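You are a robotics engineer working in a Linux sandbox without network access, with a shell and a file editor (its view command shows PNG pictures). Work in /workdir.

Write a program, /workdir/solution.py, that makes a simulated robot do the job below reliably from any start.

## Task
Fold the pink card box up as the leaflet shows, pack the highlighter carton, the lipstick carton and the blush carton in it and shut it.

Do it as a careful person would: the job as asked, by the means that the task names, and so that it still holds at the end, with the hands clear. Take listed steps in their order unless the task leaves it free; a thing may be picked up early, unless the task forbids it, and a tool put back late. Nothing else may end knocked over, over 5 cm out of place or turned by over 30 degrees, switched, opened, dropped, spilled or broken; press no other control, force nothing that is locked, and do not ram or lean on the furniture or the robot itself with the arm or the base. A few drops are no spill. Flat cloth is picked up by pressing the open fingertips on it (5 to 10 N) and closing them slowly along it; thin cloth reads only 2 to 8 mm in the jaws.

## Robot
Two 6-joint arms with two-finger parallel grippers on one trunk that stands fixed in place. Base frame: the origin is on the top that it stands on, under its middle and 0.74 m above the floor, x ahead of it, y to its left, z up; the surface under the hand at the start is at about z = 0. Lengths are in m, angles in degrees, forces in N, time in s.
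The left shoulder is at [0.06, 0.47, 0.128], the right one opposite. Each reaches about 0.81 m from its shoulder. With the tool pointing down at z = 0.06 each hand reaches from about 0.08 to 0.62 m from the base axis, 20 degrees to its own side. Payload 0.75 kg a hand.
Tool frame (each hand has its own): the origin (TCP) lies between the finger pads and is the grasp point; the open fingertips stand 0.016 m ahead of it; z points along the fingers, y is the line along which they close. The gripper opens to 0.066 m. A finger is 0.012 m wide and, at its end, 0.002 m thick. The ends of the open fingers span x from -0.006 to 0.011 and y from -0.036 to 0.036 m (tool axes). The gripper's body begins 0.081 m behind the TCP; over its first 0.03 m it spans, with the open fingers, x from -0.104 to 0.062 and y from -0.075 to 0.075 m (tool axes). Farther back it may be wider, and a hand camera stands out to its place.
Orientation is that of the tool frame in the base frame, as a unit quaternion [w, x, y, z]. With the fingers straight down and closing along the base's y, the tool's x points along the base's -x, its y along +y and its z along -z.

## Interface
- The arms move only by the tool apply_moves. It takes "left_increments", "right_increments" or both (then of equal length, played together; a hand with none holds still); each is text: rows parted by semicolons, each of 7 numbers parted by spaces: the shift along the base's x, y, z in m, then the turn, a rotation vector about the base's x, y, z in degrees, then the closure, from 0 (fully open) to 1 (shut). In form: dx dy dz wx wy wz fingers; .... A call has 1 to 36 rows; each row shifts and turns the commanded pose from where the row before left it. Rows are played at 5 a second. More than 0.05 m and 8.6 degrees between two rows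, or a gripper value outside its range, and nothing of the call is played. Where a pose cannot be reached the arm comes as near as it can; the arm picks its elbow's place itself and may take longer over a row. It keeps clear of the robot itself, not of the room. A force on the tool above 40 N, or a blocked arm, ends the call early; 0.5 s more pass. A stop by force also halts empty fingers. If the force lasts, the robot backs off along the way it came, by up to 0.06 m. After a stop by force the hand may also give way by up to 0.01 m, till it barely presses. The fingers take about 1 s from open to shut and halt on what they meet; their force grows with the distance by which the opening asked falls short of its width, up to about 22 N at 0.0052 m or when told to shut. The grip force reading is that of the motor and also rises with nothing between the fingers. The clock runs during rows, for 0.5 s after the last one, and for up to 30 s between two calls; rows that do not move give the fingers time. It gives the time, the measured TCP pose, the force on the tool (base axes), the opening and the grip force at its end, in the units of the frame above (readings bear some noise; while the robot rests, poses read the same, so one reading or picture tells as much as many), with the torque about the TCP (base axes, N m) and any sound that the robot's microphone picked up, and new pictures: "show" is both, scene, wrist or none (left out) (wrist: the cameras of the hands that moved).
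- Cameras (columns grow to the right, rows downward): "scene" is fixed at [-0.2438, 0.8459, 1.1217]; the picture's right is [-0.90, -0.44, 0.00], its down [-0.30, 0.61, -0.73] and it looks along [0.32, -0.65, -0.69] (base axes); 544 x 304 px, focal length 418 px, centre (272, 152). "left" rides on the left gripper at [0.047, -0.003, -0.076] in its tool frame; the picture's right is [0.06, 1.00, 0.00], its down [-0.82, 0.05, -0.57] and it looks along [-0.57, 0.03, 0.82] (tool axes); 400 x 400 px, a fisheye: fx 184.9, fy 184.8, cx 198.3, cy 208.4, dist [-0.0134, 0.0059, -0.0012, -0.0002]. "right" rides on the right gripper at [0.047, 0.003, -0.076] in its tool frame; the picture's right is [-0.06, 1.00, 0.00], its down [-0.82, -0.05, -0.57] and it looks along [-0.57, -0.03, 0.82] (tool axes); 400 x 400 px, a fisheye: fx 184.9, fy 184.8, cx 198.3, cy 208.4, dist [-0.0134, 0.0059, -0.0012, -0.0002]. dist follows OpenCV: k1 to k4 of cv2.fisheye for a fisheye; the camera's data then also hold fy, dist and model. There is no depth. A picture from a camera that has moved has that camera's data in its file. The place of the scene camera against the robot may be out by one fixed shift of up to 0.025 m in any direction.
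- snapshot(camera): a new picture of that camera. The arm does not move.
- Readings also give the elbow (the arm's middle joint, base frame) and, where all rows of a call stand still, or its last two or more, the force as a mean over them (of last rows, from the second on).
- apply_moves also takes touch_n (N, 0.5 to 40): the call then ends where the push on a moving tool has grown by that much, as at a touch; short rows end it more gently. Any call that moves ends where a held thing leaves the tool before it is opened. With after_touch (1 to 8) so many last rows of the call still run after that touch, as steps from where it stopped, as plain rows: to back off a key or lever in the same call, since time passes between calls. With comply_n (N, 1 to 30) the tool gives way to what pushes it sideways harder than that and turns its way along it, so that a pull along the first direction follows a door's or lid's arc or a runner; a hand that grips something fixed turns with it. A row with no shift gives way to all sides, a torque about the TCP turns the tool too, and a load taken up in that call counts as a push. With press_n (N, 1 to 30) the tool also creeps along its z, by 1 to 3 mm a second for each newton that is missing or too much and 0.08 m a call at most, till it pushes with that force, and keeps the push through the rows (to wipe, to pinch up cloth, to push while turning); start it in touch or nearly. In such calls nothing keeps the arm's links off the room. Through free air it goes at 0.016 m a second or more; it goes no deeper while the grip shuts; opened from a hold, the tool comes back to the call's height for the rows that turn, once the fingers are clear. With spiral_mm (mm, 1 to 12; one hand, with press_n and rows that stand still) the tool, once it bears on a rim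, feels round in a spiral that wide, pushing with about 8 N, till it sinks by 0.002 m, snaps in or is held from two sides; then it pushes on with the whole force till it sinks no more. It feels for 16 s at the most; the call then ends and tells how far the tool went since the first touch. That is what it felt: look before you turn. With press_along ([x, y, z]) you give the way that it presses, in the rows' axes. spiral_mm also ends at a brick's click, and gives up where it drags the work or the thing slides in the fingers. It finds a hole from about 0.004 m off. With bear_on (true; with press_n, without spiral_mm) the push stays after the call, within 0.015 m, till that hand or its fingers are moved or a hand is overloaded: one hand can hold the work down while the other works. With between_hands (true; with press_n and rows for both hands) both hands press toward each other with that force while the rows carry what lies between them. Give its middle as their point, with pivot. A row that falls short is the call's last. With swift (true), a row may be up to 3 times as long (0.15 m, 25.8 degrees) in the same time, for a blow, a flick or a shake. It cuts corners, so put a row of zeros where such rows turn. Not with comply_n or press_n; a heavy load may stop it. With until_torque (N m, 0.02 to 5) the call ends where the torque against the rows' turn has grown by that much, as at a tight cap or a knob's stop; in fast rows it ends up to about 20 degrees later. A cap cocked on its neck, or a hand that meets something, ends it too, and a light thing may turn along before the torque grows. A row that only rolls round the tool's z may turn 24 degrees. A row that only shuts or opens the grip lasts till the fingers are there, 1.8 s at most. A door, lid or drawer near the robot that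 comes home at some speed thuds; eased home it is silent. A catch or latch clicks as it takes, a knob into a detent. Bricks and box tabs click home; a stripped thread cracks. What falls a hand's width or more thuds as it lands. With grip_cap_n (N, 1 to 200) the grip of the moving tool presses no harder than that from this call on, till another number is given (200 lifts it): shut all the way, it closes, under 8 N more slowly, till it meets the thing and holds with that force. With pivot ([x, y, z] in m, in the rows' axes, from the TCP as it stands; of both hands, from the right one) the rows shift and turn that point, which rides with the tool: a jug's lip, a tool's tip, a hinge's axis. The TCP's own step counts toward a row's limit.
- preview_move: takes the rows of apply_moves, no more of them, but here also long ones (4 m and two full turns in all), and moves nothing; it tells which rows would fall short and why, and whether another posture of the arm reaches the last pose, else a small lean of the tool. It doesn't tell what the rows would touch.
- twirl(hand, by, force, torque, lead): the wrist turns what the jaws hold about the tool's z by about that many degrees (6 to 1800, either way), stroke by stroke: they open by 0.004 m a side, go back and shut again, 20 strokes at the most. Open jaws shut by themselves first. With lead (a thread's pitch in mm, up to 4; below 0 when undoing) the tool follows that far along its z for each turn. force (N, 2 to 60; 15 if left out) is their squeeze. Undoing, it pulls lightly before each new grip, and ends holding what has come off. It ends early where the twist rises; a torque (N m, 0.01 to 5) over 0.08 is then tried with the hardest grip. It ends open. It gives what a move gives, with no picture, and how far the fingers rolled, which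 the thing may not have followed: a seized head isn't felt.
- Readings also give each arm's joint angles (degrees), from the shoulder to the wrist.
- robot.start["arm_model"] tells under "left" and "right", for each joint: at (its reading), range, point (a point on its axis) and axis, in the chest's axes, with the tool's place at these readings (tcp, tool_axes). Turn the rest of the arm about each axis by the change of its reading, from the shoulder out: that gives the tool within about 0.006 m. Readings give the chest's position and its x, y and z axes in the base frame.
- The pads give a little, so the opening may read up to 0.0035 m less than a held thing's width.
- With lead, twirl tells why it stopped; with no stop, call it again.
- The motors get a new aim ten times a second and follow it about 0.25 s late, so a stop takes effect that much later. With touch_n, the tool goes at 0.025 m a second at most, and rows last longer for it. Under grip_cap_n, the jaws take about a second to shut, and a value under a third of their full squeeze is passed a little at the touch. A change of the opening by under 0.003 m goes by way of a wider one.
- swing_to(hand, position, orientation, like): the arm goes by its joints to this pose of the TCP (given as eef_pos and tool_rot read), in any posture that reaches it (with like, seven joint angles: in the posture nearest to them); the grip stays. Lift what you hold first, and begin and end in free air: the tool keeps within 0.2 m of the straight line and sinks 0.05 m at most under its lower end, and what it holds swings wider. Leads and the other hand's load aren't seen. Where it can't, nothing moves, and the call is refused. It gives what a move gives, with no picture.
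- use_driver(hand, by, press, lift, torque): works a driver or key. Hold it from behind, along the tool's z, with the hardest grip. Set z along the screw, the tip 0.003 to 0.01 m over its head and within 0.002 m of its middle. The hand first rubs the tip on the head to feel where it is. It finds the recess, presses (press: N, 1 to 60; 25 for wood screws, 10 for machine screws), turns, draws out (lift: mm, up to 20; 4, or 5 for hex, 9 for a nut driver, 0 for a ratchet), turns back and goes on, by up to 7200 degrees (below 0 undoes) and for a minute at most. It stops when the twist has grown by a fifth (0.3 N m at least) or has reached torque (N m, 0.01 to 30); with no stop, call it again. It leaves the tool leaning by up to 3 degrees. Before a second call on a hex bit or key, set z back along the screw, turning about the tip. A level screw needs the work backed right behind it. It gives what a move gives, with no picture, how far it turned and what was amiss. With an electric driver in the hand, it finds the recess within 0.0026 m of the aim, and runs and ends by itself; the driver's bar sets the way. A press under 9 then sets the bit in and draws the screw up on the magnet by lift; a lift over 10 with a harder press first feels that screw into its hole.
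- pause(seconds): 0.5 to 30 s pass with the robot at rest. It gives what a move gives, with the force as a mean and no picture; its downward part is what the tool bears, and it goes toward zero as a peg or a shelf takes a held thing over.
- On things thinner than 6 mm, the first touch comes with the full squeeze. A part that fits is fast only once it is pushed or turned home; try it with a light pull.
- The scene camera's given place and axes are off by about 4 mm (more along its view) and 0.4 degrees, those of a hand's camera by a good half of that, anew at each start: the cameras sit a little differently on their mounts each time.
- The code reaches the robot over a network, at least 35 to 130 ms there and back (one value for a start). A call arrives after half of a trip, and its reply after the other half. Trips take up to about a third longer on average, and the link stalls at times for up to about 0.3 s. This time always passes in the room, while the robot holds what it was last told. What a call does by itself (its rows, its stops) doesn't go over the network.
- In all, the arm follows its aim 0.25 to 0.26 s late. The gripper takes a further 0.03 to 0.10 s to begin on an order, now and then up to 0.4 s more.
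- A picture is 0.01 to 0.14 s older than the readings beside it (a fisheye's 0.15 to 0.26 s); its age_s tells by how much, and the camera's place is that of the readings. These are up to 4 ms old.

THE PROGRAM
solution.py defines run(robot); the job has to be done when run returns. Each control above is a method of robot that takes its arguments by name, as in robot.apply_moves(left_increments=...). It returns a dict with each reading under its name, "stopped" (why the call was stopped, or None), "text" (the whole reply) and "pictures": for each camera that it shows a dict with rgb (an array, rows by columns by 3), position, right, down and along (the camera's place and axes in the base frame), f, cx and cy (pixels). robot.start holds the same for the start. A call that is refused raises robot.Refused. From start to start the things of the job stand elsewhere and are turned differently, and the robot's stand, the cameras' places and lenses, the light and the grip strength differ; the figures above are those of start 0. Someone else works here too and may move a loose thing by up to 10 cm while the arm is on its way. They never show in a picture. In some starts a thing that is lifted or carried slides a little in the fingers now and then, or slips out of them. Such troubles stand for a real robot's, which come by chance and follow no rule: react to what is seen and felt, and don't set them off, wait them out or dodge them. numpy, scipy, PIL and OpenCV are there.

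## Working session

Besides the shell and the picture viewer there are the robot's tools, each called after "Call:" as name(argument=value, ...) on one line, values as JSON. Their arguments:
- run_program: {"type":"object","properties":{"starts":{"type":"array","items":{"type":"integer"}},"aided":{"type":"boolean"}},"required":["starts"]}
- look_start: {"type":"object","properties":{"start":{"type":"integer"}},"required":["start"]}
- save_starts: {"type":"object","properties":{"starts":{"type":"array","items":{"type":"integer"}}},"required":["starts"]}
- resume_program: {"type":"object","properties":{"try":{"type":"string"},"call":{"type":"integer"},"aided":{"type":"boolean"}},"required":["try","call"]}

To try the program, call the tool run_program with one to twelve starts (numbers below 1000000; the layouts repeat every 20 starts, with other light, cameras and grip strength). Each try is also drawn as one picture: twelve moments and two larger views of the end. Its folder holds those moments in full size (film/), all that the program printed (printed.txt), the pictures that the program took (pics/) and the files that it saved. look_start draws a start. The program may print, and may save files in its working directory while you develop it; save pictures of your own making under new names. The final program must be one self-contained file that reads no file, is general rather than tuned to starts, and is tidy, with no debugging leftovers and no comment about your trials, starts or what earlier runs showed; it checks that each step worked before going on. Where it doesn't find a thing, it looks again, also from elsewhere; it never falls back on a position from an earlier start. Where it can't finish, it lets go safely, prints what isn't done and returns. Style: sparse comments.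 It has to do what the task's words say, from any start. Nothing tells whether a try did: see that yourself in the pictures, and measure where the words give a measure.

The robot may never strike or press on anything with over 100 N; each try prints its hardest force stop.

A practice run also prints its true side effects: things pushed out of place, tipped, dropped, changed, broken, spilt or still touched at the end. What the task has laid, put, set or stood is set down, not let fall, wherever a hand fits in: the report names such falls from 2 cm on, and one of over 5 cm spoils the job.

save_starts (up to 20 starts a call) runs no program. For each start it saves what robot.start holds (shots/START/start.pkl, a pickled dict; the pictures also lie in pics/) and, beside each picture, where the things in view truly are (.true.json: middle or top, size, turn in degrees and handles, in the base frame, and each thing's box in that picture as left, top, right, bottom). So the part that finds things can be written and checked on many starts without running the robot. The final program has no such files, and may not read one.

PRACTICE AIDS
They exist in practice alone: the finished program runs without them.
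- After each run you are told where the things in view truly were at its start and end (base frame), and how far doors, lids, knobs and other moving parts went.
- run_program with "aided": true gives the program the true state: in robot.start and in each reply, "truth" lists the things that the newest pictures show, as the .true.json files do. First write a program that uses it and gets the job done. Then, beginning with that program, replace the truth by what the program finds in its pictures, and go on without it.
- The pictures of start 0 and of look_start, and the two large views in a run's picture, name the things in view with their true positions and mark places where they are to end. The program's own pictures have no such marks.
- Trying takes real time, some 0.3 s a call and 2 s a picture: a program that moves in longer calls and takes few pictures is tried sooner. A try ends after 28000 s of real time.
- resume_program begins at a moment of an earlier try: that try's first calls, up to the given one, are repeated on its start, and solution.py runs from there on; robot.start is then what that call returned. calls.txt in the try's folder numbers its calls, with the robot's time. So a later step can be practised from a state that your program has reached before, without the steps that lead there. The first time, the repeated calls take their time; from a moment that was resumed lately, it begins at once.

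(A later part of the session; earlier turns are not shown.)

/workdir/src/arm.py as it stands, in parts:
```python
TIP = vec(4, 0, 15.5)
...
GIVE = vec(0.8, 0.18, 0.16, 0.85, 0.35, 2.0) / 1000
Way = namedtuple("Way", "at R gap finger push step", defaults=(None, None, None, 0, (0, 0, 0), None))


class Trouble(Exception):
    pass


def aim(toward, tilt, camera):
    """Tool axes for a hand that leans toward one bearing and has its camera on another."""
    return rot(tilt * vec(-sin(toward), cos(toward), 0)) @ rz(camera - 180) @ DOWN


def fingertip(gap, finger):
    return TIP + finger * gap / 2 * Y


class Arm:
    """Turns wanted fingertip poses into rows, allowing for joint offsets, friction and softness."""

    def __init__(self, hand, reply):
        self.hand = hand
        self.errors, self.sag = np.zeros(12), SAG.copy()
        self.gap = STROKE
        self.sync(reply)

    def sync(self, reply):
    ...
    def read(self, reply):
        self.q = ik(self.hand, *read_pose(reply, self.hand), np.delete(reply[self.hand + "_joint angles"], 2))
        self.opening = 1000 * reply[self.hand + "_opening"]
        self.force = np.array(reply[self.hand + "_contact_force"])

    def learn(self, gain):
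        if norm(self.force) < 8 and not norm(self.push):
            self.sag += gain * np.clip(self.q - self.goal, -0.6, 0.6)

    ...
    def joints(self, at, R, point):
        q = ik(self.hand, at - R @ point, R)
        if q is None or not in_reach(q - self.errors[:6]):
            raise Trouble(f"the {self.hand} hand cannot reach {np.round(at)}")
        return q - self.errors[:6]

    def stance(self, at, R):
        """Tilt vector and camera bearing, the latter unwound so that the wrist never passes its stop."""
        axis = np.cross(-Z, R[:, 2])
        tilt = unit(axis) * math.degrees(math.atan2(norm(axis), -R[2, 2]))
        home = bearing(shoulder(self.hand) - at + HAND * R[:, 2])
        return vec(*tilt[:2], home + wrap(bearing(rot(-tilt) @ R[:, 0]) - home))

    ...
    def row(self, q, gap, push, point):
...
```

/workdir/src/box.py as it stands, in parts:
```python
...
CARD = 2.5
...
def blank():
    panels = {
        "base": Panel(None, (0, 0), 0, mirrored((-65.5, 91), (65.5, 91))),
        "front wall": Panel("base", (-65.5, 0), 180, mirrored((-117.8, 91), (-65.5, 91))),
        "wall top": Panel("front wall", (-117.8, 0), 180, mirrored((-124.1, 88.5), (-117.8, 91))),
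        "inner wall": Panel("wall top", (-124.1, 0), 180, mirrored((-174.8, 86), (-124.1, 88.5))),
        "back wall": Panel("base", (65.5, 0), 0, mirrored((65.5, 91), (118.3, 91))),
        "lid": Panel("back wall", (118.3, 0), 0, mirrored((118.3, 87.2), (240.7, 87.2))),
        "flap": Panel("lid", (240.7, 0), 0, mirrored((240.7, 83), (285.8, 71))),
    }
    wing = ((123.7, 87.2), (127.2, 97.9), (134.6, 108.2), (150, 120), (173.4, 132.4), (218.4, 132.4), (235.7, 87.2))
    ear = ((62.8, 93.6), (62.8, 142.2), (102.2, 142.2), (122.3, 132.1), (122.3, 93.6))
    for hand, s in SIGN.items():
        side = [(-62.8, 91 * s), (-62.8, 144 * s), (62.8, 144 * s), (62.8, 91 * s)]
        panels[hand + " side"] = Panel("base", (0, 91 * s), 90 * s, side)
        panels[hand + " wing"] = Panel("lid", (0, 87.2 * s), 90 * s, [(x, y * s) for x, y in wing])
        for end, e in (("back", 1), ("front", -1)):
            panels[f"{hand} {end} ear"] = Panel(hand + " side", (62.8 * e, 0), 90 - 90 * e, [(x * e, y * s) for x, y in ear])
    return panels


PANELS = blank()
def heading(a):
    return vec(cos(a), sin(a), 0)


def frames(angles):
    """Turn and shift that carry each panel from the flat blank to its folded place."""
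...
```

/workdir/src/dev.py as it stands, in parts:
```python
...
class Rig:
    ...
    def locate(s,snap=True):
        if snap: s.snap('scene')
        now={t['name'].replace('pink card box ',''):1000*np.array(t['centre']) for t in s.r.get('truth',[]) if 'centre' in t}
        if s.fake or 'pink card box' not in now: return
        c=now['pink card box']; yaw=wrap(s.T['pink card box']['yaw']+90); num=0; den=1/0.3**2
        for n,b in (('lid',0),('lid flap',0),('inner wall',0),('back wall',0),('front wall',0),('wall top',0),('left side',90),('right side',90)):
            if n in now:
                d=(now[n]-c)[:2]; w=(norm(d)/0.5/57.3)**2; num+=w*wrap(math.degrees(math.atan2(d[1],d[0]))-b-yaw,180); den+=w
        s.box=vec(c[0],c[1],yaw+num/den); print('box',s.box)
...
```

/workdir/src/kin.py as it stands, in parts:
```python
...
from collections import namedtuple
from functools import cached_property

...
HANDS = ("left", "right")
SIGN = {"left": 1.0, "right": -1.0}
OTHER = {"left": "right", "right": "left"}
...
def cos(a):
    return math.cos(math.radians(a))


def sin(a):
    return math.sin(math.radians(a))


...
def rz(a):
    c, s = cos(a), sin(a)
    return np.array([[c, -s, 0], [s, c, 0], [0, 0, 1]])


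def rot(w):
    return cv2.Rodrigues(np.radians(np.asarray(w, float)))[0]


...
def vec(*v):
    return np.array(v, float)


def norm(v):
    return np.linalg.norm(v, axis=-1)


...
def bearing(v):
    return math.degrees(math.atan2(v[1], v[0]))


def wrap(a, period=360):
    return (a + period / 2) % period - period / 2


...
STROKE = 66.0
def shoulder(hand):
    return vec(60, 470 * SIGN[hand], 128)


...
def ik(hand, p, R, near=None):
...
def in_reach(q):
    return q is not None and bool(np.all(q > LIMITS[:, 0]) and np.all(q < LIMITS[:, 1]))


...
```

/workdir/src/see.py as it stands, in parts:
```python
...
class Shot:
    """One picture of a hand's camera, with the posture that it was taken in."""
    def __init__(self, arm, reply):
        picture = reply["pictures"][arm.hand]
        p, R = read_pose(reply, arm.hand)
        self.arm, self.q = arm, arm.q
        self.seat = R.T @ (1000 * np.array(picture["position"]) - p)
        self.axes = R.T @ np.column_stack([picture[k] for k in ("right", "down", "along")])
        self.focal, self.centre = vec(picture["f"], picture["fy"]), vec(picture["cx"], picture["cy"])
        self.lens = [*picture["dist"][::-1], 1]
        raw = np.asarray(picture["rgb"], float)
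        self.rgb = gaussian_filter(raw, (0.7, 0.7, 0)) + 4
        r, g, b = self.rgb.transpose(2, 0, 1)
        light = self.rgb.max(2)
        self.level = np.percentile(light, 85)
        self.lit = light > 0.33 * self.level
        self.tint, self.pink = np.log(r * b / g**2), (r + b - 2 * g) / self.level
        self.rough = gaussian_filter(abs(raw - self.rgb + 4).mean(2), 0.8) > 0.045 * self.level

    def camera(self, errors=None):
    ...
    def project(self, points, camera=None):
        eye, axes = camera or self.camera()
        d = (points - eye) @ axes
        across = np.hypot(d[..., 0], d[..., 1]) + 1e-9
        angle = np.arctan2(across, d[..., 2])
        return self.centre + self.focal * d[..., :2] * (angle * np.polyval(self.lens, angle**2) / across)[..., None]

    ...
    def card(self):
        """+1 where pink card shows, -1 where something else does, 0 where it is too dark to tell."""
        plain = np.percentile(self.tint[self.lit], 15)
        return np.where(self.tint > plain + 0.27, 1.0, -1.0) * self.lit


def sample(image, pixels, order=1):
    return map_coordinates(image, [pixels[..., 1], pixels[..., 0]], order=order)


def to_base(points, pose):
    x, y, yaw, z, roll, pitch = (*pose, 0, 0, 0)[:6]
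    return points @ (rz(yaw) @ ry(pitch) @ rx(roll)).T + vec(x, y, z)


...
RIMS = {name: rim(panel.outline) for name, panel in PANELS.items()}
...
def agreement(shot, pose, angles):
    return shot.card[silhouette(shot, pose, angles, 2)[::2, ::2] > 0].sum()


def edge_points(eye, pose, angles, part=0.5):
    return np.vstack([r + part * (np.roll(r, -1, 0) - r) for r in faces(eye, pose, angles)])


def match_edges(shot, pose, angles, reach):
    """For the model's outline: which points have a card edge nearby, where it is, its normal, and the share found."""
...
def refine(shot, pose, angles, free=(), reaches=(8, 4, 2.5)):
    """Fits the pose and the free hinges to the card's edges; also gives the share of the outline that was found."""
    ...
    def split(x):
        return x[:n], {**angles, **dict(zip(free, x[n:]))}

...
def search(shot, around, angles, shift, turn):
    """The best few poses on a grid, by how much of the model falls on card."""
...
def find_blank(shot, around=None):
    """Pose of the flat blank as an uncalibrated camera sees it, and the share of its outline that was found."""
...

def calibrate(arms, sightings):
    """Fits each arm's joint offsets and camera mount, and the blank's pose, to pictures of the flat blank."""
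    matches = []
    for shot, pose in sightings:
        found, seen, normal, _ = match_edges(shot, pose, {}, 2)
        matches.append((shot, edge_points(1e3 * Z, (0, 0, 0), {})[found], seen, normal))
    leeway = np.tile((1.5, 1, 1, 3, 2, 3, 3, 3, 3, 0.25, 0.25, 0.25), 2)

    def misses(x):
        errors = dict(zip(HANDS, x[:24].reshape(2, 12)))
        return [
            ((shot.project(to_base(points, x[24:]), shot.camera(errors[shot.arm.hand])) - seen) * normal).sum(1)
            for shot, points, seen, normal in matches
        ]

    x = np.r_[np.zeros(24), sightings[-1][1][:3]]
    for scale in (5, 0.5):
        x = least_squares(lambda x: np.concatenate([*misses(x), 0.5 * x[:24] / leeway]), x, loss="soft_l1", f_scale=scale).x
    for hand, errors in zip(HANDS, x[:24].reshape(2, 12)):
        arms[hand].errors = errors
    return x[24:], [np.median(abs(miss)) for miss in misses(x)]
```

View /workdir/v/a.png

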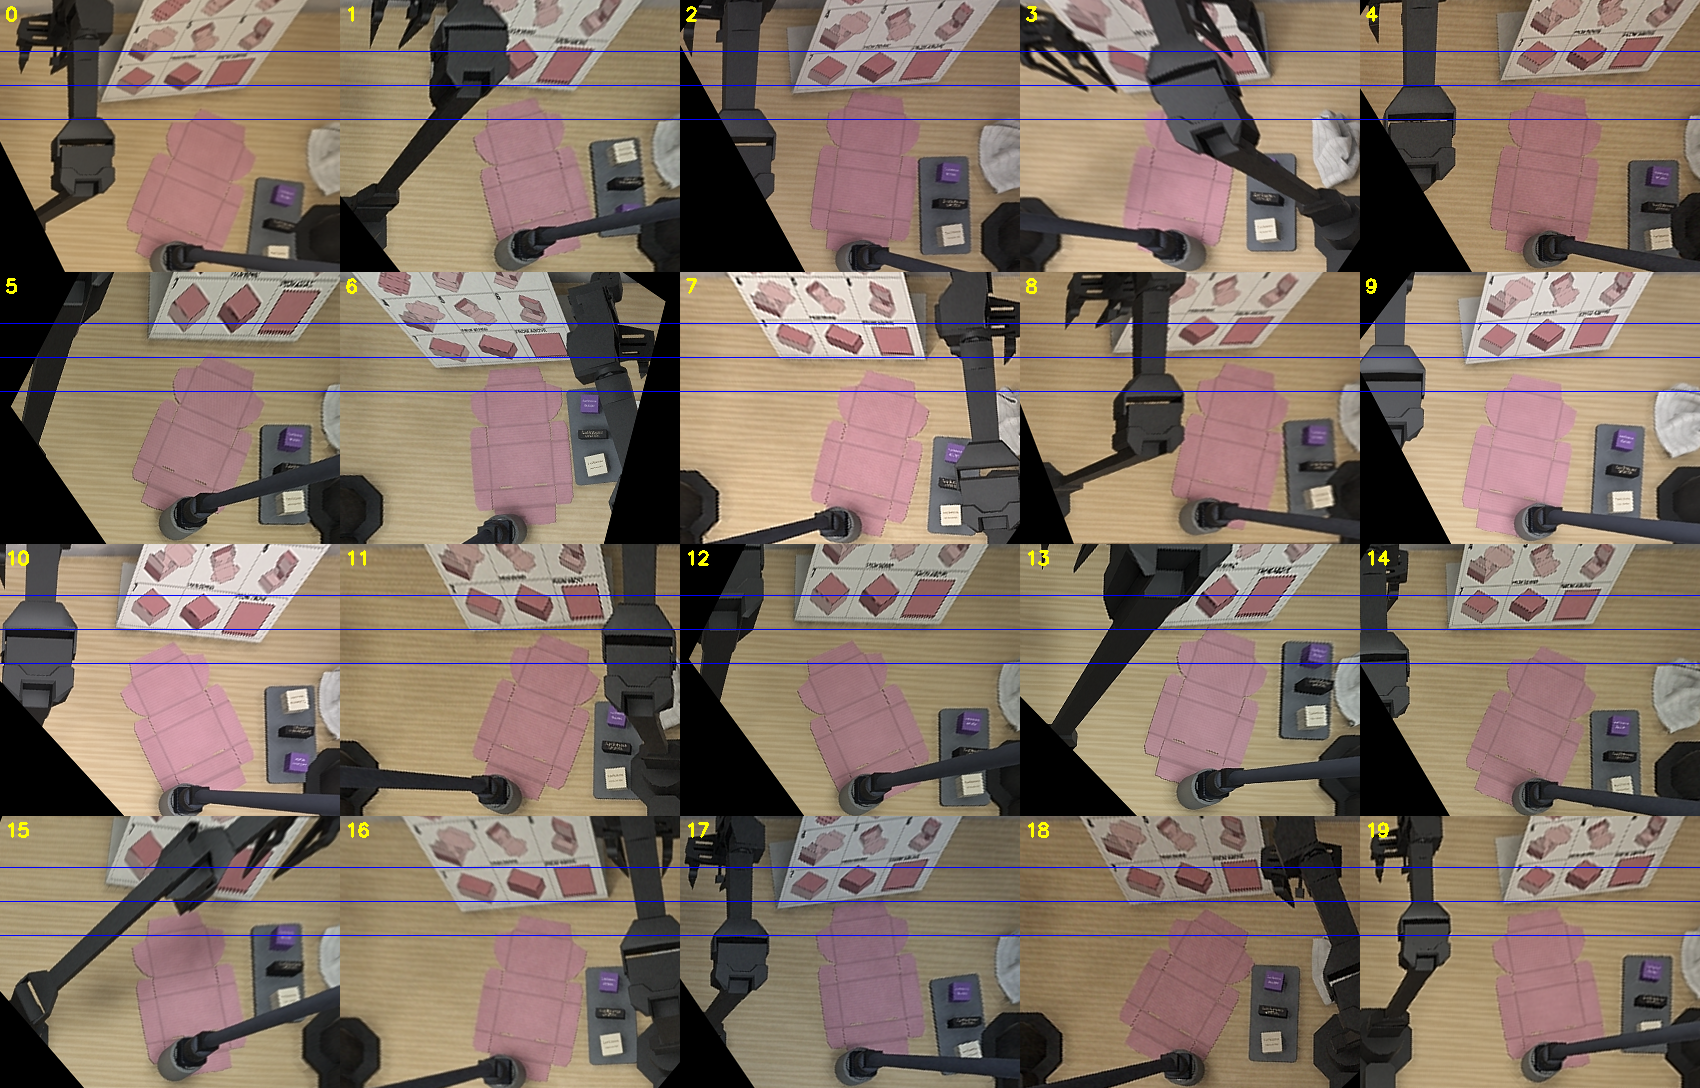

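```bash
cd /workdir && cp src/dev.py src/dev_old.py && cp mk mk_old && cp tools/dry.py tools/dry_old.py && python3 - <<'E'
s=open('src/see.py').read()
s=s.replace('''        raw = np.asarray(picture["rgb"], float)
        self.rgb = gaussian_filter(raw, (0.7, 0.7, 0)) + 4
''','''        self.rgb = gaussian_filter(np.asarray(picture["rgb"], float), (0.7, 0.7, 0)) + 4
''').replace('''        self.rough = gaussian_filter(abs(raw - self.rgb + 4).mean(2), 0.8) > 0.045 * self.level
''','')
s=s.replace('''* self.lit


def sample''','''* self.lit

    @cached_property
    def cuts(self):
        """High along thin lines that are less pink than their surroundings, as the card's cut edges are."""
        return gaussian_filter(cv2.morphologyEx(self.tint, cv2.MORPH_BLACKHAT, np.ones((7, 7))) * self.lit, 1)


def sample''')
s=s.replace('''def calibrate(''','''def likeness(shot, pose, angles, name):
    score = agreement(shot, pose, angles)
    if name.endswith("ear"):
        R, p = frames(angles)[name]
        top = RIMS[name][(abs(RIMS[name][:, 1]) > 132) & (abs(RIMS[name][:, 0]) > 80)]
        score += 1500 * sample(shot.cuts, shot.project(to_base(top @ R.T + p, pose))).mean()
    return score


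def find_box(shot, pose, angles, unsure):
    """Pose and hinge angles of the partly folded box, starting from what is expected."""

    def settle(pose, angles):
        for _ in range(2):
            pose = refine(shot, pose, angles, reaches=(10, 5))[0]
            for name in unsure:
                swing = range(-69, 112, 3) if name.endswith("ear") else range(0, 109, 3)
                near = sorted(swing, key=lambda a: abs(a - angles.get(name, 0)))
                angles = max(({**angles, name: a} for a in near), key=lambda trial: likeness(shot, pose, trial, name))
        return refine(shot, pose, angles, [name for name, a in angles.items() if a or name in unsure], (5, 3, 2.5))

    fits = [settle(pose, angles)]
    if fits[0][2] < 0.85:
        fits += [settle(guess, angles) for guess in search(shot, pose, angles, 128, 108)]
    return max(fits, key=lambda fit: fit[2])


def calibrate(''')
s=s[:s.index('def calibrate(')]+'''def calibrate(arms, sightings):
    """Fits each arm's joint offsets and camera mount, and the blank's pose, to pictures of the flat blank."""
    matches = []
    for shot, pose in sightings:
        found, seen, normal, _ = match_edges(shot, pose, {}, 2)
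        matches.append((shot, edge_points(1e3 * Z, (0, 0, 0), {})[found], seen, normal))
    leeway = np.tile((1.5, 1, 1, 3, 2, 3, 3, 3, 3, 0.25, 0.25, 0.25), 2)

    def misses(x):
        errors, bloom = dict(zip(HANDS, x[:24].reshape(2, 12))), dict(zip(HANDS, x[27:]))
        return [
            ((shot.project(to_base(points, x[24:27]), shot.camera(errors[shot.arm.hand])) - seen) * normal).sum(1)
            + bloom[shot.arm.hand]
            for shot, points, seen, normal in matches
        ]

    x = np.r_[np.zeros(24), sightings[-1][1][:3], 0, 0]
    for loss, scale in (("soft_l1", 5), ("cauchy", 0.5)):
        x = least_squares(lambda x: np.concatenate([*misses(x), x[:24] / leeway]), x, loss=loss, f_scale=scale).x
    for hand, errors in zip(HANDS, x[:24].reshape(2, 12)):
        arms[hand].errors = errors
    return x[24:27], [np.median(abs(miss)) for miss in misses(x)]


# ---------------------------------------------------------------- cartons

Carton = namedtuple("Carton", "length width height shade place")
CARTONS = {
    "lipstick": Carton(80, 24, 22, lambda rgb: -np.log(rgb.max(2)), -3),
    "highlighter": Carton(56, 56, 18, lambda rgb: np.log(rgb.min(2)), 46),
    "blush": Carton(50, 50, 18, lambda rgb: np.log(rgb[..., 2] / rgb[..., 1]), -49),
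}
BOARD = 8


def spot_carton(shot, carton, around, floor):
    """The rectangle of the carton's size that stands out best on all four sides: its contrast and pose."""
    n = 120
    grid = 2.0 * np.mgrid[-n : n + 1, -n : n + 1, :1][..., 0].T + vec(*around[:2], floor + carton.height)
    view = np.float32(sample(carton.shade(shot.rgb), shot.project(grid)))
    view = cv2.morphologyEx(view, cv2.MORPH_CLOSE, np.ones((3, 3)))
    a, b = carton.length // 2, carton.width // 2
    ranked = []
    for yaw in range(0, 90 if a == b else 180, 5):
        turned = cv2.warpAffine(view, cv2.getRotationMatrix2D((n, n), yaw, 1), view.shape, borderMode=cv2.BORDER_REPLICATE)
        quarter = cv2.blur(turned, (a // 2 - 2 | 1, b // 2 - 2 | 1))
        inside = [np.roll(quarter, (i * (b // 4), j * (a // 4)), (0, 1)) for i in (1, -1) for j in (1, -1)]
        outside = [np.roll(cv2.blur(turned, (3, b | 1)), i * (a // 2 + 4), 1) for i in (1, -1)]
        outside += [np.roll(cv2.blur(turned, (a | 1, 3)), i * (b // 2 + 4), 0) for i in (1, -1)]
        _, contrast, _, (u, v) = cv2.minMaxLoc(np.min(inside, 0) - np.max(outside, 0))
        ranked.append((contrast, *to_base(2 * vec(u - n, v - n, 0), (*around[:2], yaw))[:2], yaw))
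    contrast, *pose = max(ranked)
    return contrast, vec(*pose)


def measure_carton(shot, carton, pose, floor):
    """Pose of a carton seen from above, and how much larger than expected it looks."""
    shade, steps = carton.shade(shot.rgb), np.arange(-7, 7.1, 0.25)
    half = vec(carton.length, carton.width) / 2
    for _ in range(3):
        out, twist = [], 0
        for k in range(4):
            along = np.linspace(-0.75, 0.75, 9) * half[1 - k % 2]
            lines = (half[k % 2] + steps)[:, None] * heading(90 * k) + along[:, None, None] * heading(90 * k + 90)
            profile = sample(shade, shot.project(to_base(lines, (*pose, floor + carton.height))))
            edge = steps[gaussian_filter1d(profile, 3, order=1, mode="nearest").argmin(1)]
            out.append(np.median(edge))
            twist += np.median((edge[5:] - edge[:4]) / (along[5] - along[0])) * half[1 - k % 2] ** 2 / (2 * half @ half)
        pose = pose + rz(pose[2]) @ vec(out[0] - out[2], out[1] - out[3], 2 * math.degrees(twist)) / 2
    return pose, vec(out[0] + out[2], out[1] + out[3])
'''
open('src/see.py','w').write(s)
s=open('src/box.py').read()
s+='''

def on_panel(name, point, angles):
    R, p = frames(angles)[name]
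    return R @ vec(*point) + p
'''
open('src/box.py','w').write(s)
E
cat > src/rig.py <<'E'


# ---------------------------------------------------------------- moving and looking

ORIGIN = np.zeros(3)
LENS = vec(43, 0, -91.5)
# Offset from the blank's middle, distance, lean bearing, tilt and camera bearing, for the left hand.
SURVEY = (
    (40, 50, 250, 135, 25, -30), (0, 50, 250, 90, 35, 0), (40, 50, 210, 180, 15, 60), (40, 50, 250, 45, 35, 120),
    (40, 50, 210, 135, 35, 180), (40, 0, 250, 180, 25, 210), (0, 50, 250, 90, 35, 265), (40, -50, 250, 45, 35, 240),
)


class Rig:
    """Both arms. Ways are given in the box's frame unless another is named."""

    def __init__(self, robot):
        self.robot, self.reply, self.heard = robot, robot.start, ""
        self.arms = {hand: Arm(hand, robot.start) for hand in HANDS}
        self.box, self.angles = ORIGIN, {}

    def call(self, control, **options):
        try:
            self.reply = getattr(self.robot, control)(**options)
            self.heard += str(self.reply.get("heard", ""))
            stopped = self.reply["stopped"]
        except self.robot.Refused as refusal:
            stopped = f"refused: {refusal}"
        for arm in self.arms.values():
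            (arm.sync if stopped else arm.read)(self.reply)
        if stopped:
            raise (Slip if "held thing" in stopped else Trouble)(stopped)

    def play(self, ways, step=30, rest=0, learn=0, frame=None, **options):
        frame = self.box if frame is None else frame
        plans = {hand: self.arms[hand].plan([way.seen_from(frame) for way in ways[hand]], step) for hand in ways}
        count = max(map(len, plans.values())) + rest
        for first in range(0, count, 36):
            rows = {
                hand + "_increments": ";".join(
                    self.arms[hand].row(*plan[min(i, len(plan) - 1)]) for i in range(first, min(count, first + 36))
                )
                for hand, plan in plans.items()
            }
            self.call("apply_moves", **rows, **(options if first + 36 >= count else {}))
        for hand in plans:
            self.arms[hand].learn(learn)

    def go(self, hand, *ways, **options):
        self.play({hand: ways}, **options)

    def local(self, point):
        return rz(-self.box[2]) @ (point - vec(*self.box[:2], 0))

    def anchor(self, hand):
        arm = self.arms[hand]
        p, R = arm.command
        turn = np.roll(Rotation.from_matrix(R).as_quat(), 1)
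        self.call("swing_to", hand=hand, position=(p / 1000).tolist(), orientation=turn.tolist())
        arm.adrift = False

    def rise(self, hand, z=110):
        arm = self.arms[hand]
        p = arm.tip(q=arm.goal)
        return [Way(p), Way(p + 8 * Z, step=4), Way(vec(*p[:2], max(z, p[2] + 8)), step=20)] if p[2] < z else []

    def park(self, *hands):
        hands = hands or HANDS
        home = {hand: Way(vec(260, 250 * s, 160), aim(90 * s, 5, 180)) for hand, s in SIGN.items()}
        self.play({hand: [*self.rise(hand), home[hand]] for hand in hands}, frame=ORIGIN, learn=0.3)
        for hand in hands:
            if self.arms[hand].adrift:
                self.anchor(hand)

    def let_go(self):
        for _ in range(3):
            with suppress(Trouble):
                gaps = {hand: min(STROKE, arm.opening + 24) if arm.grips() else arm.gap for hand, arm in self.arms.items()}
                self.play({hand: [Way(), Way(gap=gaps[hand])] for hand in HANDS}, rest=2, grip_cap_n=200)
                return self.park()

    def shoot(self, hand, spot, distance, toward, tilt, camera):
        """A picture of a spot in the base frame; the hand leans toward its shoulder as far as reach demands."""
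        arm = self.arms[hand]
        home = bearing(shoulder(hand) - spot)
        for extra in range(0, 41, 8):
            R = rot(extra * heading(home + 90)) @ aim(toward, tilt, camera)
            at = spot - R @ (LENS + distance * Z)
            if arm.reaches(at, R):
                break
        self.go(hand, *self.rise(hand), Way(at, R, STROKE), rest=2, frame=ORIGIN, show="wrist")
        return Shot(arm, self.reply)

    def survey(self):
        """Finds the flat blank and calibrates both arms on it."""
        sightings, around = [], None
        for hand, s in SIGN.items():
            for spot in ((230, -30), (230, 80), (300, -120)) if around is None else ():
                pose, share = find_blank(self.shoot(hand, vec(*spot, 0), 290, 90 * s, 15, 90 * s))
                if share > 0.7:
                    around = pose[:3]
                    break
            for dx, dy, distance, toward, tilt, camera in SURVEY if around is not None else ():
                spot = to_base(55 * X, around) + vec(dx, dy * s, 0)
                with suppress(OutOfReach):
                    shot = self.shoot(hand, spot, distance, toward * s, tilt, camera * s)
                    pose, share = find_blank(shot, around)
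                    if share < 0.8:
                        pose, share = find_blank(shot)
                    if share > 0.8:
                        sightings.append((shot, pose))
            self.park(hand)
        if min(sum(shot.arm is arm for shot, _ in sightings) for arm in self.arms.values()) < 5:
            return False
        self.box, misses = calibrate(self.arms, sightings)
        return max(misses) < 0.8

    def look(self, hand, x=50, unsure=(), lean=None):
        """Measures the box's pose and hinges, from other places and with the other hand if need be."""
        middle = vec(250, 30, 0)
        tries = (hand, to_base(x * X, self.box), 270), (hand, middle, 330), (OTHER[hand], middle, 330)
        for hand, spot, distance in tries:
            s, yaw = SIGN[hand], self.box[2]
            camera = 135 * s + wrap(yaw + 90 - 135 * s, 180)
            toward, tilt = (yaw + lean, 25) if lean is not None and distance < 300 else (90 * s, 10)
            shot = self.shoot(hand, spot, distance, toward, tilt, camera)
            pose, angles, share = find_box(shot, self.box, self.angles, unsure)
            self.park(hand)
            if share > 0.72:
                self.box, self.angles = pose, angles
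                return shot
        raise Trouble("the box is not to be seen as it should be")

    def hold(self, force, **spots):
        """Presses shut fingers on the card."""
        spots = {hand: (vec(*at, 3), R) for hand, (at, R) in spots.items()}
        self.play({h: [Way(at + 100 * Z, R, 0), Way(at + 12 * Z, step=20)] for h, (at, R) in spots.items()}, learn=0.3)
        self.play({h: [Way(at, step=5), Way(push=-0.7 * force * Z)] for h, (at, _) in spots.items()})
        for _ in range(3):
            lack = {hand: force + 3 - self.arms[hand].force[2] for hand in spots}
            if max(map(abs, lack.values())) < 3:
                break
            self.play({hand: [Way(push=self.arms[hand].push - 0.8 * lack[hand] * Z)] for hand in spots})

    def grip(self, hand, at, R, gap, above=60):
        """Takes an upright panel between the fingers."""
        self.go(hand, Way(at - above * R[:, 2], R, gap), Way(at, step=14), learn=0.3)
        self.go(hand, Way(gap=0), rest=1)
        if not self.arms[hand].grips():
            raise Trouble(f"the {hand} hand closed on nothing")
E
cat > src/job.py <<'E'


# ---------------------------------------------------------------- the job

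# Poses of the box (x, y, yaw) at which the hands can do each fold, and a clear route for turning it between them.
FOR_SIDES, FOR_BACK_EARS, FOR_FRONT = vec(162, 9, 0), vec(255, 50, 104), vec(265, 50, 72)
FOR_FLAP, FOR_WINGS, FOR_PACKING = vec(285, -64, 95), vec(172, 12, 0), vec(240, 20, 80)
ROUTE = vec((164, 32, 18), (170, 52, 32), (190, 62, 45), (225, 55, 62))
FRONT = ("front wall", "wall top", "inner wall")
COVER = ("back wall", "lid", "flap")


def ray(out, a):
    return heading(out) * cos(a) + Z * sin(a)


def finger_toward(R, out):
    return np.sign(R[:, 1] @ heading(out))


class Job(Rig):
    def steps(self):
        return [
            ("finding the flat box", self.survey),
            ("raising the right side", lambda: self.side("right")),
            ("raising the left side", lambda: self.side("left")),
            ("turning in the back ears", lambda: self.ears("back")),
            ("turning in the front ears", lambda: self.ears("front")),
            ("rolling over and locking the front wall", self.front),
            ("folding the lid's flap", self.flap),
            ("folding the left wing", lambda: self.wing("left")),
            ("folding the right wing", lambda: self.wing("right")),
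            ("raising the back wall", self.back),
            *((f"packing the {name} carton", lambda name=name: self.pack(name)) for name in CARTONS),
            ("shutting the lid", self.shut),
        ]

    def angle(self, name):
        return self.angles.get(name, 0)

    def bring(self, station, slack, hand, x):
        for _ in range(5):
            if norm((self.box - station)[:2]) < slack and abs(self.box[2] - station[2]) < slack / 2:
                return
            (self.carry if self.angle("left side") > 70 else self.drag)(station)
            self.look(hand, x)
        raise Trouble("the box does not come to where the hands can fold it")

    def drag(self, station):
        R = aim(0, 0, 180)
        spots = {"left": (20, 112), "right": (20, -112) if self.angle("right side") < 10 else (180, -70)}
        self.hold(8, **{hand: (at, R) for hand, at in spots.items()})
        move = station - self.box
        move += np.clip(0.1 * move, -3, 3)
        poses = np.linspace(self.box, self.box + move, int(max(norm(move[:2]) / 6, abs(move[2]) / 2)) + 2)[1:]
        ways = {h: [Way(vec(*at, 3), R, push=self.arms[h].push).seen_from(p) for p in poses] for h, at in spots.items()}
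        self.play(ways, rest=1, frame=ORIGIN)
        self.box = station
        self.park()

    def carry(self, station):
        at, R = vec(0, 91, 32), aim(0, 0, 0)
        self.grip("left", at, R, 44)
        low, high = sorted((self.box[2], station[2]))
        between = sorted((p for p in ROUTE if low + 3 < p[2] < high - 3), key=lambda p: abs(p[2] - self.box[2]))
        for self.box in (*between, station):
            self.go("left", Way(at, R), step=12)
        self.go("left", Way(gap=30), rest=1)
        self.park("left")

    def pry(self, hand, hinge, out, length, camera, force, top=50, fade=1):
        """Lifts a flat panel by friction: one fingertip pushes on its cut edge and swings it about the hinge."""
        arm, o, R = self.arms[hand], heading(out), aim(out, 5, camera)
        finger = finger_toward(R, out)
        way = partial(Way, R=R, gap=STROKE, finger=finger)
        edge = vec(*hinge, 0) + length * o
        at = edge + 7 * o + 5 * Z
        self.go(hand, way(edge + 16 * o + 100 * Z), way(edge + 16 * o + 18 * Z, step=20), way(at, step=6), learn=0.6)
        free = arm.force[2]
        for _ in range(12):
            tip = self.local(arm.tip(finger))
            down = np.clip(tip[2] - 1, 0.7, 2.2)
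            closer = np.clip((tip - edge) @ o - 2.5 - 0.6 * (tip[2] - down), -1, down) if tip[2] > 2 else 0
            at = at - down * Z - closer * o
            self.go(hand, way(at))
            if arm.force[2] > free + 2.5:
                break
        pivot, r = vec(*hinge, at[2]), length - 3
        self.go(hand, way(pivot + r * o, push=-5 * o - Z, step=3), way(push=-force * o - 2 * Z))
        for arc in ((2, 4, 6, 9, 13, 17), (22, 27, 32, 38, 44, 50)):
            pushes = {a: 1.5 * ray(out, a + 90) - force * (1 - (1 - fade) * a / top) * ray(out, a) for a in vec(*arc) * top / 50}
            self.go(hand, *(way(pivot + r * ray(out, a), push=push) for a, push in pushes.items()))
        half, low = ray(out, 0.56 * top), ray(out, 0.3 * top)
        eased = way(pivot + r * half, push=-0.7 * fade * force * half, step=5)
        self.go(hand, eased, way(pivot + length * low, step=5), way(pivot + (length + 8) * low))

    def fold(self, hand, hinge, out, length, camera, top, start=13):
        """Gets a finger behind a lifted panel and folds it far enough past its place to allow for springing back."""
        o, pivot, R, r = heading(out), vec(*hinge, CARD / 2), aim(out, 6, camera), 0.75 * length
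        low = min(length * sin(start) - 2, length - r)

        def way(a, at, **more):
            lean, gap = np.interp(a, (40, 110), (6, 19)), np.interp(a, (50, 130), (STROKE, 30))
            return Way(at, aim(out, lean, camera), gap, finger_toward(R, out), **more)

        def edge(a):
            return pivot + length * ray(out, a) + np.interp(a, (35, 75), (low, length - r)) * R[:, 2]

        def face(a, force, **more):
            return way(a, pivot + r * ray(out, a) - CARD / 2 * ray(out, a + 90), push=force * ray(out, a + 90), **more)

        self.go(hand, way(0, edge(start) + 20 * (o + Z)), way(0, edge(start) + 14 * o + 5 * Z, step=6), learn=0.8)
        self.go(hand, way(0, edge(start) + 8 * o, step=4))
        for arc in (np.linspace(start, 50, 8), (60, 70, 80, 90)):
            self.go(hand, *(way(a, edge(a), push=2 * ray(out, a + 90) - np.interp(a, (25, 50), (5, 0)) * ray(out, a)) for a in arc))
        if top < 110:
            self.go(hand, face(top, 2))
            away = r * ray(out, 75), r * ray(out, 60) + 9 * o, r * ray(out, 45) + 18 * o, 45 * o + 70 * Z
        else:
            for arc in (range(100, 151, 10), (160, 168)):
                self.go(hand, *(face(a, 3) for a in arc))
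            self.go(hand, face(top, 5, step=2), rest=2)
            away = *(r * ray(out, a) - 2 * ray(out, a + 90) for a in range(160, 70, -15)), 12 * o + r * Z, 12 * o + 70 * Z
        self.go(hand, *(way(top, pivot + p) for p in away))

    def side(self, hand):
        s, name = SIGN[hand], hand + " side"
        self.bring(FOR_SIDES, 5 if hand == "right" else 9, hand, 50)
        self.hold(20, **{OTHER[hand]: ((0, -37 * s), aim(-90 * s, 18, 113 * s))})
        self.pry(hand, (15, 91 * s), 90 * s, 53, 180, 15)
        self.fold(hand, (15, 91 * s), 90 * s, 53, 180, 175)
        self.park()
        self.check(hand, 40, {name: 88, f"{hand} back ear": -40, f"{hand} front ear": -40})
        return self.angle(name) > 80

    def ear(self, hand, name):
        s, e = SIGN[name.split()[0]], np.sign(PANELS[name].hinge[0])

        def way(a):
            b = 90 - e * (90 + s * a)
            return Way(vec(62.8 * e, 91 * s, 35) + 47 * heading(b), aim(0, 0, b))

        start = self.angle(name)
        self.grip(hand, *way(start)[:2], 30)
        for arc in (np.linspace(start, max(start, 60), 17), np.linspace(max(start, 60), 168, 17)):
            self.go(hand, *map(way, arc[1:]))
        self.go(hand, *map(way, np.linspace(168, 85, 13)[1:]), Way(gap=20), Way(), Way(way(85).at + 60 * Z, step=15))

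    def ears(self, end):
        hand, station, spot = {
            "back": ("left", FOR_BACK_EARS, ((-88, 0), aim(180, 15, 0))),
            "front": ("right", FOR_FRONT, ((92, 0), aim(0, 15, 180))),
        }[end]
        names = [f"{side} {end} ear" for side in HANDS]
        self.bring(station, 8, hand, 0)
        self.hold(20, **{OTHER[hand]: spot})
        for name in names:
            if self.angle(name) < 74:
                self.ear(hand, name)
        self.park()
        self.check(hand, 0, dict.fromkeys(names, 85))
        return min(map(self.angle, names)) > 74

    def raise_front(self, y, start):
        pivot, below = vec(-65.5, y, CARD / 2), min(15, 109 * sin(start) - 2.5)

        def edge(a, off=0):
            return pivot + 105 * ray(180, a) - (off + 3) * X - below * Z

        R = aim(180, 15, 90)
        self.go("right", Way(edge(start, 24) + 20 * Z, R, 0), Way(edge(start, 16) + 5 * Z, step=6), learn=0.8)
        self.go("right", Way(edge(start, 10), step=4))
        for arc in (np.linspace(start, 25, 6), range(30, 61, 5), range(65, 91, 5)):
            self.go("right", *(Way(edge(a), aim(180, 19, 90), push=1.5 * X, step=10) for a in arc))

    def roll_front(self, y):
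        pivot, R = vec(-63, y, 54), aim(0, 0, 90)
        way = partial(Way, finger=finger_toward(R, 0))

        def rolling(a):
            at = pivot + (30 + (a - 95) / 9) * ray(180, a)
            return way(at, aim(180, 19 * (180 - a) / 85, 90), np.clip(a - 100, 0, 62), push=3 * ray(180, a + 70), step=10)

        self.go("right", Way(rolling(95).at, push=3 * X, step=6))
        for arc in ((110, 125, 140), (155, 170, 180)):
            self.go("right", *map(rolling, arc))
        self.go("right", way(pivot + 40 * ray(180, 198), gap=60, push=-3 * Z, step=5))
        for arc in ((205, 212), (220, 230)):
            self.go("right", *(way(pivot + 40 * ray(180, a), gap=5 - 40 * cos(a), push=-3 * Z, step=5) for a in arc))

    def lock_front(self, y):
        """Pinches the inner wall against the front wall, low down, and pushes its tabs into their slots."""
        R = aim(0, 4, 90)
        self.go("right", Way(vec(-38, y, 10), R, 32, finger_toward(R, 0), step=5))
        for gap in (24, 0, 0):
            with suppress(Slip):
                self.go("right", Way(vec(-62.5 + gap / 3, y, 10), R, gap), rest=1)
        self.go("right", Way(R=aim(0, 0, 90)), rest=2, grip_cap_n=6)
        for force in (5, 10, 15):
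            if self.heard.count("click") < 2:
                self.go("right", Way(vec(-62.5, y, 8), push=-force * Z))
        self.go("right", Way(gap=30), rest=1, grip_cap_n=200)

    def front(self):
        self.bring(FOR_FRONT, 8, "right", 0)
        self.hold(20, left=((0, 10), aim(0, 15, 180)))
        self.pry("right", (-65.5, 10), 180, 109.3, 90, 15, top=36, fade=0.45)
        # With the side held upright, the ears stop the front wall and the next crease takes the bend.
        self.go("left", *self.rise("left", 80), frame=ORIGIN)
        self.grip("left", vec(25, 91, 30), aim(0, 12, 180), 36, 50)
        self.go("left", Way(push=-6 * Z))
        self.heard = ""
        self.raise_front(-22, 9)
        self.roll_front(-22)
        self.lock_front(-22)
        self.park("right")
        self.let_go()
        self.check("right", 0, dict(zip(FRONT, (90, 84, 96))), unsure=FRONT[:1])
        return self.heard.count("click") >= 2 and self.angle("front wall") > 82

    def flap(self):
        self.bring(FOR_FLAP, 6, "left", 120)
        self.hold(27, right=((139, 25), aim(180, 22, 14)))
        self.pry("left", (240.7, 35), 0, 45, 90, 25)
        # The flap keeps some spring: that is what holds the lid shut.
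        self.fold("left", (240.7, 35), 0, 45, 90, 100)
        self.park()
        self.check("left", 150, {"flap": 48}, lean=0)
        return self.angle("flap") > 36

    def wing(self, hand):
        s, name = SIGN[hand], hand + " wing"
        self.bring(FOR_WINGS, 7, hand, 110)
        self.hold(22, **{OTHER[hand]: ((185, -38 * s), aim(-90 * s, 18, 115 * s))})
        self.pry(hand, (200, 87.2 * s), 90 * s, 45.2, 180, 15)
        self.fold(hand, (200, 87.2 * s), 90 * s, 45.2, 180, 171)
        self.park()
        self.check(hand, 110, {name: 92})
        return self.angle(name) > 85

    def lift_lid(self):
        """Breaks the back wall's crease by lifting the lid at its left wing."""

        def way(a):
            return Way(on_panel("lid", (203, 86.3, 24), {"back wall": 1.1 * a, "lid": -0.1 * a}), aim(0, 15 - a, 0))

        self.grip("left", *way(0)[:2], 30, 70)
        self.go("left", *map(way, np.linspace(0, 55, 15)[1:]))
        at, R = way(20)[:2]
        self.go("left", *map(way, np.linspace(55, 20, 8)[1:]), Way(gap=24), Way(), Way(at - 70 * R[:, 2], step=15))

    def behind_lid(self, a, off=0, above=0, **more):
        R = aim(0, 0, 270)
        at = vec(67.5 + off, 48, above - np.interp(a, (50, 85), (14, 20))) + 175 * ray(0, a)
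        return Way(at, R, STROKE, finger_toward(R, 0), **more)

    def raise_lid(self, start):
        self.go("left", self.behind_lid(start, 30, 75), self.behind_lid(start, 30, step=15), learn=0.3)
        for arc in (np.linspace(start, 60, 10), range(65, 91, 5)):
            self.go("left", *(self.behind_lid(a, push=-0.7 * X, step=12) for a in arc))

    def back(self):
        self.bring(FOR_PACKING, 8, "left", 90)
        self.hold(15, right=((8, -45), aim(180, 20, 14)))
        self.lift_lid()
        self.raise_lid(18)
        self.go("left", *map(self.behind_lid, range(82, 29, -8)), self.behind_lid(34, 25), self.behind_lid(34, 25, 80))
        self.park()
        self.check("left", 50, {"back wall": 31})
        return self.angle("back wall") > 22

    def find_carton(self, name):
        carton = CARTONS[name]
        for x, y in ((190, -280), (60, -280), (330, -280), (200, -150), (200, -360), (250, 0)):
            contrast, pose = spot_carton(self.shoot("right", vec(x, y, 0), 270, 0, 0, 270), carton, (x, y), BOARD)
            for _ in range(3):
                if contrast < 0.15:
                    break
                camera = 215 + wrap(pose[2] - 215, 90 if carton.length == carton.width else 180)
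                shot = self.shoot("right", vec(*pose[:2], 0), 200, 0, 0, camera)
                contrast, seen = spot_carton(shot, carton, pose, BOARD)
                seen, excess = measure_carton(shot, carton, seen, BOARD)
                if contrast > 0.15 and norm((seen - pose)[:2]) < 20 and abs(excess).max() < 6:
                    return vec(*seen[:2], camera + wrap(seen[2] - camera, 90 if carton.length == carton.width else 180))
                pose = seen
        raise Trouble(f"the {name} carton is not to be seen")

    def pack(self, name):
        carton, arm = CARTONS[name], self.arms["right"]
        self.bring(FOR_PACKING, 25, "left", 50)
        pose = self.find_carton(name)
        at, R = vec(*pose[:2], BOARD + 5), aim(0, 0, pose[2])
        self.go("right", Way(at + 50 * Z, R, STROKE), Way(at + 30 * Z), frame=ORIGIN, learn=0.8)
        self.go("right", Way(at, step=10), frame=ORIGIN)
        self.go("right", Way(gap=0))
        if abs(arm.opening + 1 - carton.width) > 4:
            raise Trouble(f"the {name} carton is not in the hand")
        place = vec(1.6, carton.place, arm.tip()[2] - BOARD + CARD)
        self.go("right", Way(at + 20 * Z, step=10), Way(at + 68 * Z), frame=ORIGIN)
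        self.go("right", Way(place + 74 * Z, aim(0, 0, 90 if carton.length == carton.width else 180)))
        self.go("right", Way(place + 10 * Z, step=15), learn=0.8)
        self.go("right", Way(place, step=4))
        self.go("right", Way(gap=min(STROKE, carton.width + 12)), rest=1)
        shot = self.look("right", 0)
        contrast, pose = spot_carton(shot, carton, self.box, CARD)
        return contrast > 0.15 and norm(self.local(vec(*pose[:2], place[2])) - place) < 8

    def shut(self):
        self.bring(FOR_PACKING, 12, "left", 50)
        at = vec(-65, -57, 56)
        self.go("right", Way(at + 60 * Z, aim(180, 35, 0), 44), Way(at + 10 * Z, step=15), learn=0.3)
        self.go("right", Way(at, step=4), Way(push=-14 * Z))
        edge = on_panel("lid", (240.7, 0, 0), self.angles)
        self.raise_lid(bearing((edge[0] - 65.5, edge[2])))
        rear = finger_toward(aim(0, 0, 270), 0)

        def outside(name, x, lid, flap, wall):
            R, p = frames(dict(zip(COVER, (wall, lid + 90 - wall, flap))))[name]
            return R @ vec(x, 48, 0) + p, R[:, 2]

        def on_lid(lid, tilt, gap=STROKE, x=220, force=1, wall=90, step=None):
            at, inward = outside("lid", x, lid, 0, wall)
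            return Way(at, aim(0, tilt, 270), gap, rear, force * inward, step)

        def on_flap(lid, flap, tilt, gap=52, wall=86):
            at, inward = outside("flap", 266, lid, flap, wall)
            return Way(at, aim(0, tilt, 270), gap, -rear, (flap - 40) / 18 * inward, 6)

        for arc in (range(5, 26, 5), (30, 35, 40)):
            self.go("left", *(on_lid(a, 0.75 * a) for a in arc))
        self.go("left", on_lid(42, 30, 44), rest=1)
        # The front finger curls the flap in while the rear one stays on the lid.
        curl = (42, 49, 16, 44, 89), (46, 60, 11, 46, 88), (50, 72, 2, 50), (55, 85, -5), (60, 96, -10)
        for stage in (*curl, (63, 102, -12), (68, 102, -12), (74, 102, -12)):
            self.go("left", on_flap(*stage))
        self.go("left", on_lid(76, -6, 60, 193, wall=86), on_lid(77, 0, STROKE, 193, wall=86))
        for a in (80, 84, 87, 89):
            self.go("left", on_lid(a, 4, STROKE, 193, 4, 88, 3))
        self.park("left")
        self.park()
        self.check("right", 0, dict(zip(COVER, (88, 92, 88))), unsure=COVER[:2])
        return self.angle("back wall") + self.angle("lid") > 175

    def check(self, hand, x, expected, unsure=None, lean=None):
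        self.angles.update(expected)
        self.look(hand, x, unsure or list(expected), lean)

    def work(self, steps):
        for done, (name, step) in enumerate(steps):
            for _ in range(3):
                try:
                    if step():
                        break
                except Trouble as trouble:
                    print(f"{name}: {trouble}")
                    self.let_go()
            else:
                self.let_go()
                return print("Not done:", "; ".join(name for name, _ in steps[done:]))
        print("The box is folded, packed and shut.")


def run(robot):
    job = Job(robot)
    job.let_go()
    job.work(job.steps())
E
python3 - <<'E'
s=open('/workdir/src/arm.py').read()
s=s.replace('''Way = namedtuple("Way", "at R gap finger push step", defaults=(None, None, None, 0, (0, 0, 0), None))


class Trouble(Exception):
    pass
''','''

class Trouble(Exception):
    pass


class Slip(Trouble):
    pass


class OutOfReach(Trouble):
    pass


class Way(namedtuple("Way", "at R gap finger push step", defaults=(None, None, None, 0, np.zeros(3), None))):
    """Where one fingertip (or, as finger 0, their middle) is to go and how it is to push. None keeps a value."""

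    def seen_from(self, pose):
        turn = rz(pose[2])
        at = None if self.at is None else to_base(self.at, pose)
        return self._replace(at=at, R=None if self.R is None else turn @ self.R, push=turn @ self.push)
''')
s=s.replace('raise Trouble(f"the {self.hand} hand cannot','raise OutOfReach(f"the {self.hand} hand cannot')
s=s.replace('if norm(self.force) < 8 and not norm(self.push):','if norm(self.force) < 8 and not norm(self.push) and not self.adrift:')
s=s.replace('''    def learn(''','''    def grips(self):
        return self.gap < 1 and self.opening > 0.6

    def learn(''')
s=s.replace('''    def stance(''','''    def reaches(self, at, R):
        q = ik(self.hand, at - R @ TIP, R)
        return in_reach(q) and q[2] > 40

    def stance(''')
open('/workdir/src/arm.py','w').write(s)
s=open('/workdir/src/kin.py').read()
s=s.replace('from functools import cached_property','from contextlib import suppress\nfrom functools import cached_property, partial')
open('/workdir/src/kin.py','w').write(s)
E
grep -n "hold(" exp/e1[0-2].py runs/022_start2/solution.py | tail -12; sed -n '/^def main/,$p' runs/022_start2/solution.py | cut -c1-200 | head -30; sed -n '/^def main/,$p' runs/019_start2/solution.py | cut -c1-200 | head -20
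```

```text
exp/e11.py:27:    hold(rig,'left',(45,0),R,force=8)
exp/e11.py:34:            hold(rig,o,(x-10,-55*s),force=22)
exp/e12.py:5:    hold(rig,'right',(-15,-50),force=20)
exp/e12.py:8:    hold(rig,'left',(-15,50),force=20)
exp/e12.py:12:    hold(rig,'right',(0,-48),force=12)
exp/e12.py:15:    hold(rig,'right',(55,12),aim(-90,12,90),force=20)
runs/022_start2/solution.py:277:def hold(rig,force,**spots):
runs/022_start2/solution.py:291:    hold(rig,8,**S)
runs/022_start2/solution.py:399:    hold(rig,12,right=((-88,0),aim(180,15,0)))
runs/022_start2/solution.py:403:    hold(rig,12,left=((92,0),aim(0,15,180)))
runs/022_start2/solution.py:406:    hold(rig,22,left=((0,10),aim(0,15,180)))
def main(rig):
    rig.locate()
    carry(rig,'left',(0,91),0,(255,50,104))
    hold(rig,12,right=((-88,0),aim(180,15,0)))
    for s in (1,-1): rig.locate(False); ear(rig,'left',s,1)
    park(rig,*HANDS); rig.locate()
    carry(rig,'left',(0,91),0,(265,50,72))
    hold(rig,12,left=((92,0),aim(0,15,180)))
    for s in (1,-1): rig.locate(False); ear(rig,'right',s,-1)
    park(rig,*HANDS); rig.locate()
    hold(rig,22,left=((0,10),aim(0,15,180)))
    front(rig,'right',90)
    park(rig,*HANDS); rig.locate()

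STATE={'n': 63, 'box': np.array([260.,  42.,  88.]), 'state': {'left': {'hand': 'left', 'offset': np.array([ 0.12,  0.02, -0.09, -0.08, -0.09, -3.9 ]), 'mount': np.array([-0.6 ,  2.55,  0.28,  0.2 , -
       -0.12598214 ,  0.085322709]), 'gap': np.float64(30.0), 'q': np.array([ 47.117773404, -10.115128786, 111.556295427,   3.756715812,
        74.901082199,  50.501160809]), 'opening': 29.7, 'force': np.array([ 3.8, -4.5,  0.8]), 'command': (np.array([262.951458238, 234.847110757, 182.338936914]), np.array([[-0.997489069, -0.07034437
       [-0.070813132,  0.992357797, -0.101051987],
       [-0.00102801 , -0.101378857, -0.99484736 ]])), 'goal': np.array([ 47.20213041 ,  -9.958616835, 111.447628969,   3.587868393,
        75.017816672,  50.417741278]), 'aimed': np.array([ 47.20213041 ,  -9.958616835, 111.447628969,   3.587868393,
        75.017816672,  50.417741278]), 'lean': np.array([-0.18, -0.58,  0.48,  0.18,  0.18, -0.2 ]), 'push': np.array([0., 0., 0.])}, 'right': {'hand': 'right', 'offset': np.array([-0.72,  0.11, -0.06
       -0.078176396,  0.225694409]), 'gap': np.float64(0.0), 'q': np.array([ 47.911756207, -10.824936758, 112.052508609,   1.839624525,
        74.446367244,  44.045228076]), 'opening': 0.0, 'force': np.array([1.3, 1.2, 0.1]), 'command': (np.array([ 266.107613404, -232.973196413,  181.749885101]), np.array([[-0.997249345, -0.063575115
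       [-0.060005927,  0.994272106,  0.088443581],
       [-0.043508986,  0.085913812, -0.995352091]])), 'goal': np.array([ 48.04213041 , -10.048616835, 111.417628969,   2.007868393,
        74.317816672,  44.287741278]), 'aimed': np.array([ 48.04213041 , -10.048616835, 111.417628969,   2.007868393,
        74.317816672,  44.287741278]), 'lean': np.array([-0.18, -0.58,  0.48, -0.18,  0.18, -0.2 ]), 'push': np.array([0., 0., 0.])}}}
def main(rig):
    park(rig,*HANDS); rig.locate()
    carry(rig,'left',(0,91),180,(175,30,15),(195,60,45),(225,55,62),(260,42,88))
    hold(rig,12,right=((-80,0),aim(180,15,20)))
    for s in (1,-1): rig.locate(False); ear(rig,'left',s,1,top=152-7*s)
    park(rig,*HANDS); rig.locate()
    hold(rig,12,left=((80,0),aim(0,15,160)))
    for s in (1,-1): rig.locate(False); ear(rig,'right',s,-1,top=152-7*s)
    park(rig,*HANDS); rig.locate()
    hold(rig,22,left=((30,25),aim(10,26,165)))
    front(rig,'right',90)
    park(rig,*HANDS); rig.locate()

STATE={'n': 53, 'box': np.array([171.        ,   7.        ,   0.38318778]), 'state': {'left': {'hand': 'left', 'offset': np.array([ 0.12,  0.02, -0.09, -0.08, -0.09, -3.9 ]), 'mount': np.array([-0.6 
       0.101099875]), 'gap': np.float64(48.0), 'q': np.array([ 68.225120108,   4.618271807, 112.879462781,   7.222251412,
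        48.146074368,  68.36072612 ]), 'opening': 47.9, 'force': np.array([-0.9,  0.8, -3.4]), 'command': (np.array([191.669101959,  86.841131253, 106.286951921]), np.array([[-0.997309146, -0.07169561
       [-0.073022551,  0.953010392, -0.294004931],
       [ 0.006494178, -0.29433133 , -0.955681377]])), 'goal': np.array([ 68.295560033,   4.692860994, 112.544818609,   7.363367342,
        48.857575682,  68.570075469]), 'aimed': np.array([ 68.295560033,   4.692860994, 112.544818609,   7.363367342,
        48.857575682,  68.570075469]), 'lean': np.array([ 0.18       , -0.276815997, -0.48       , -0.18       ,
```

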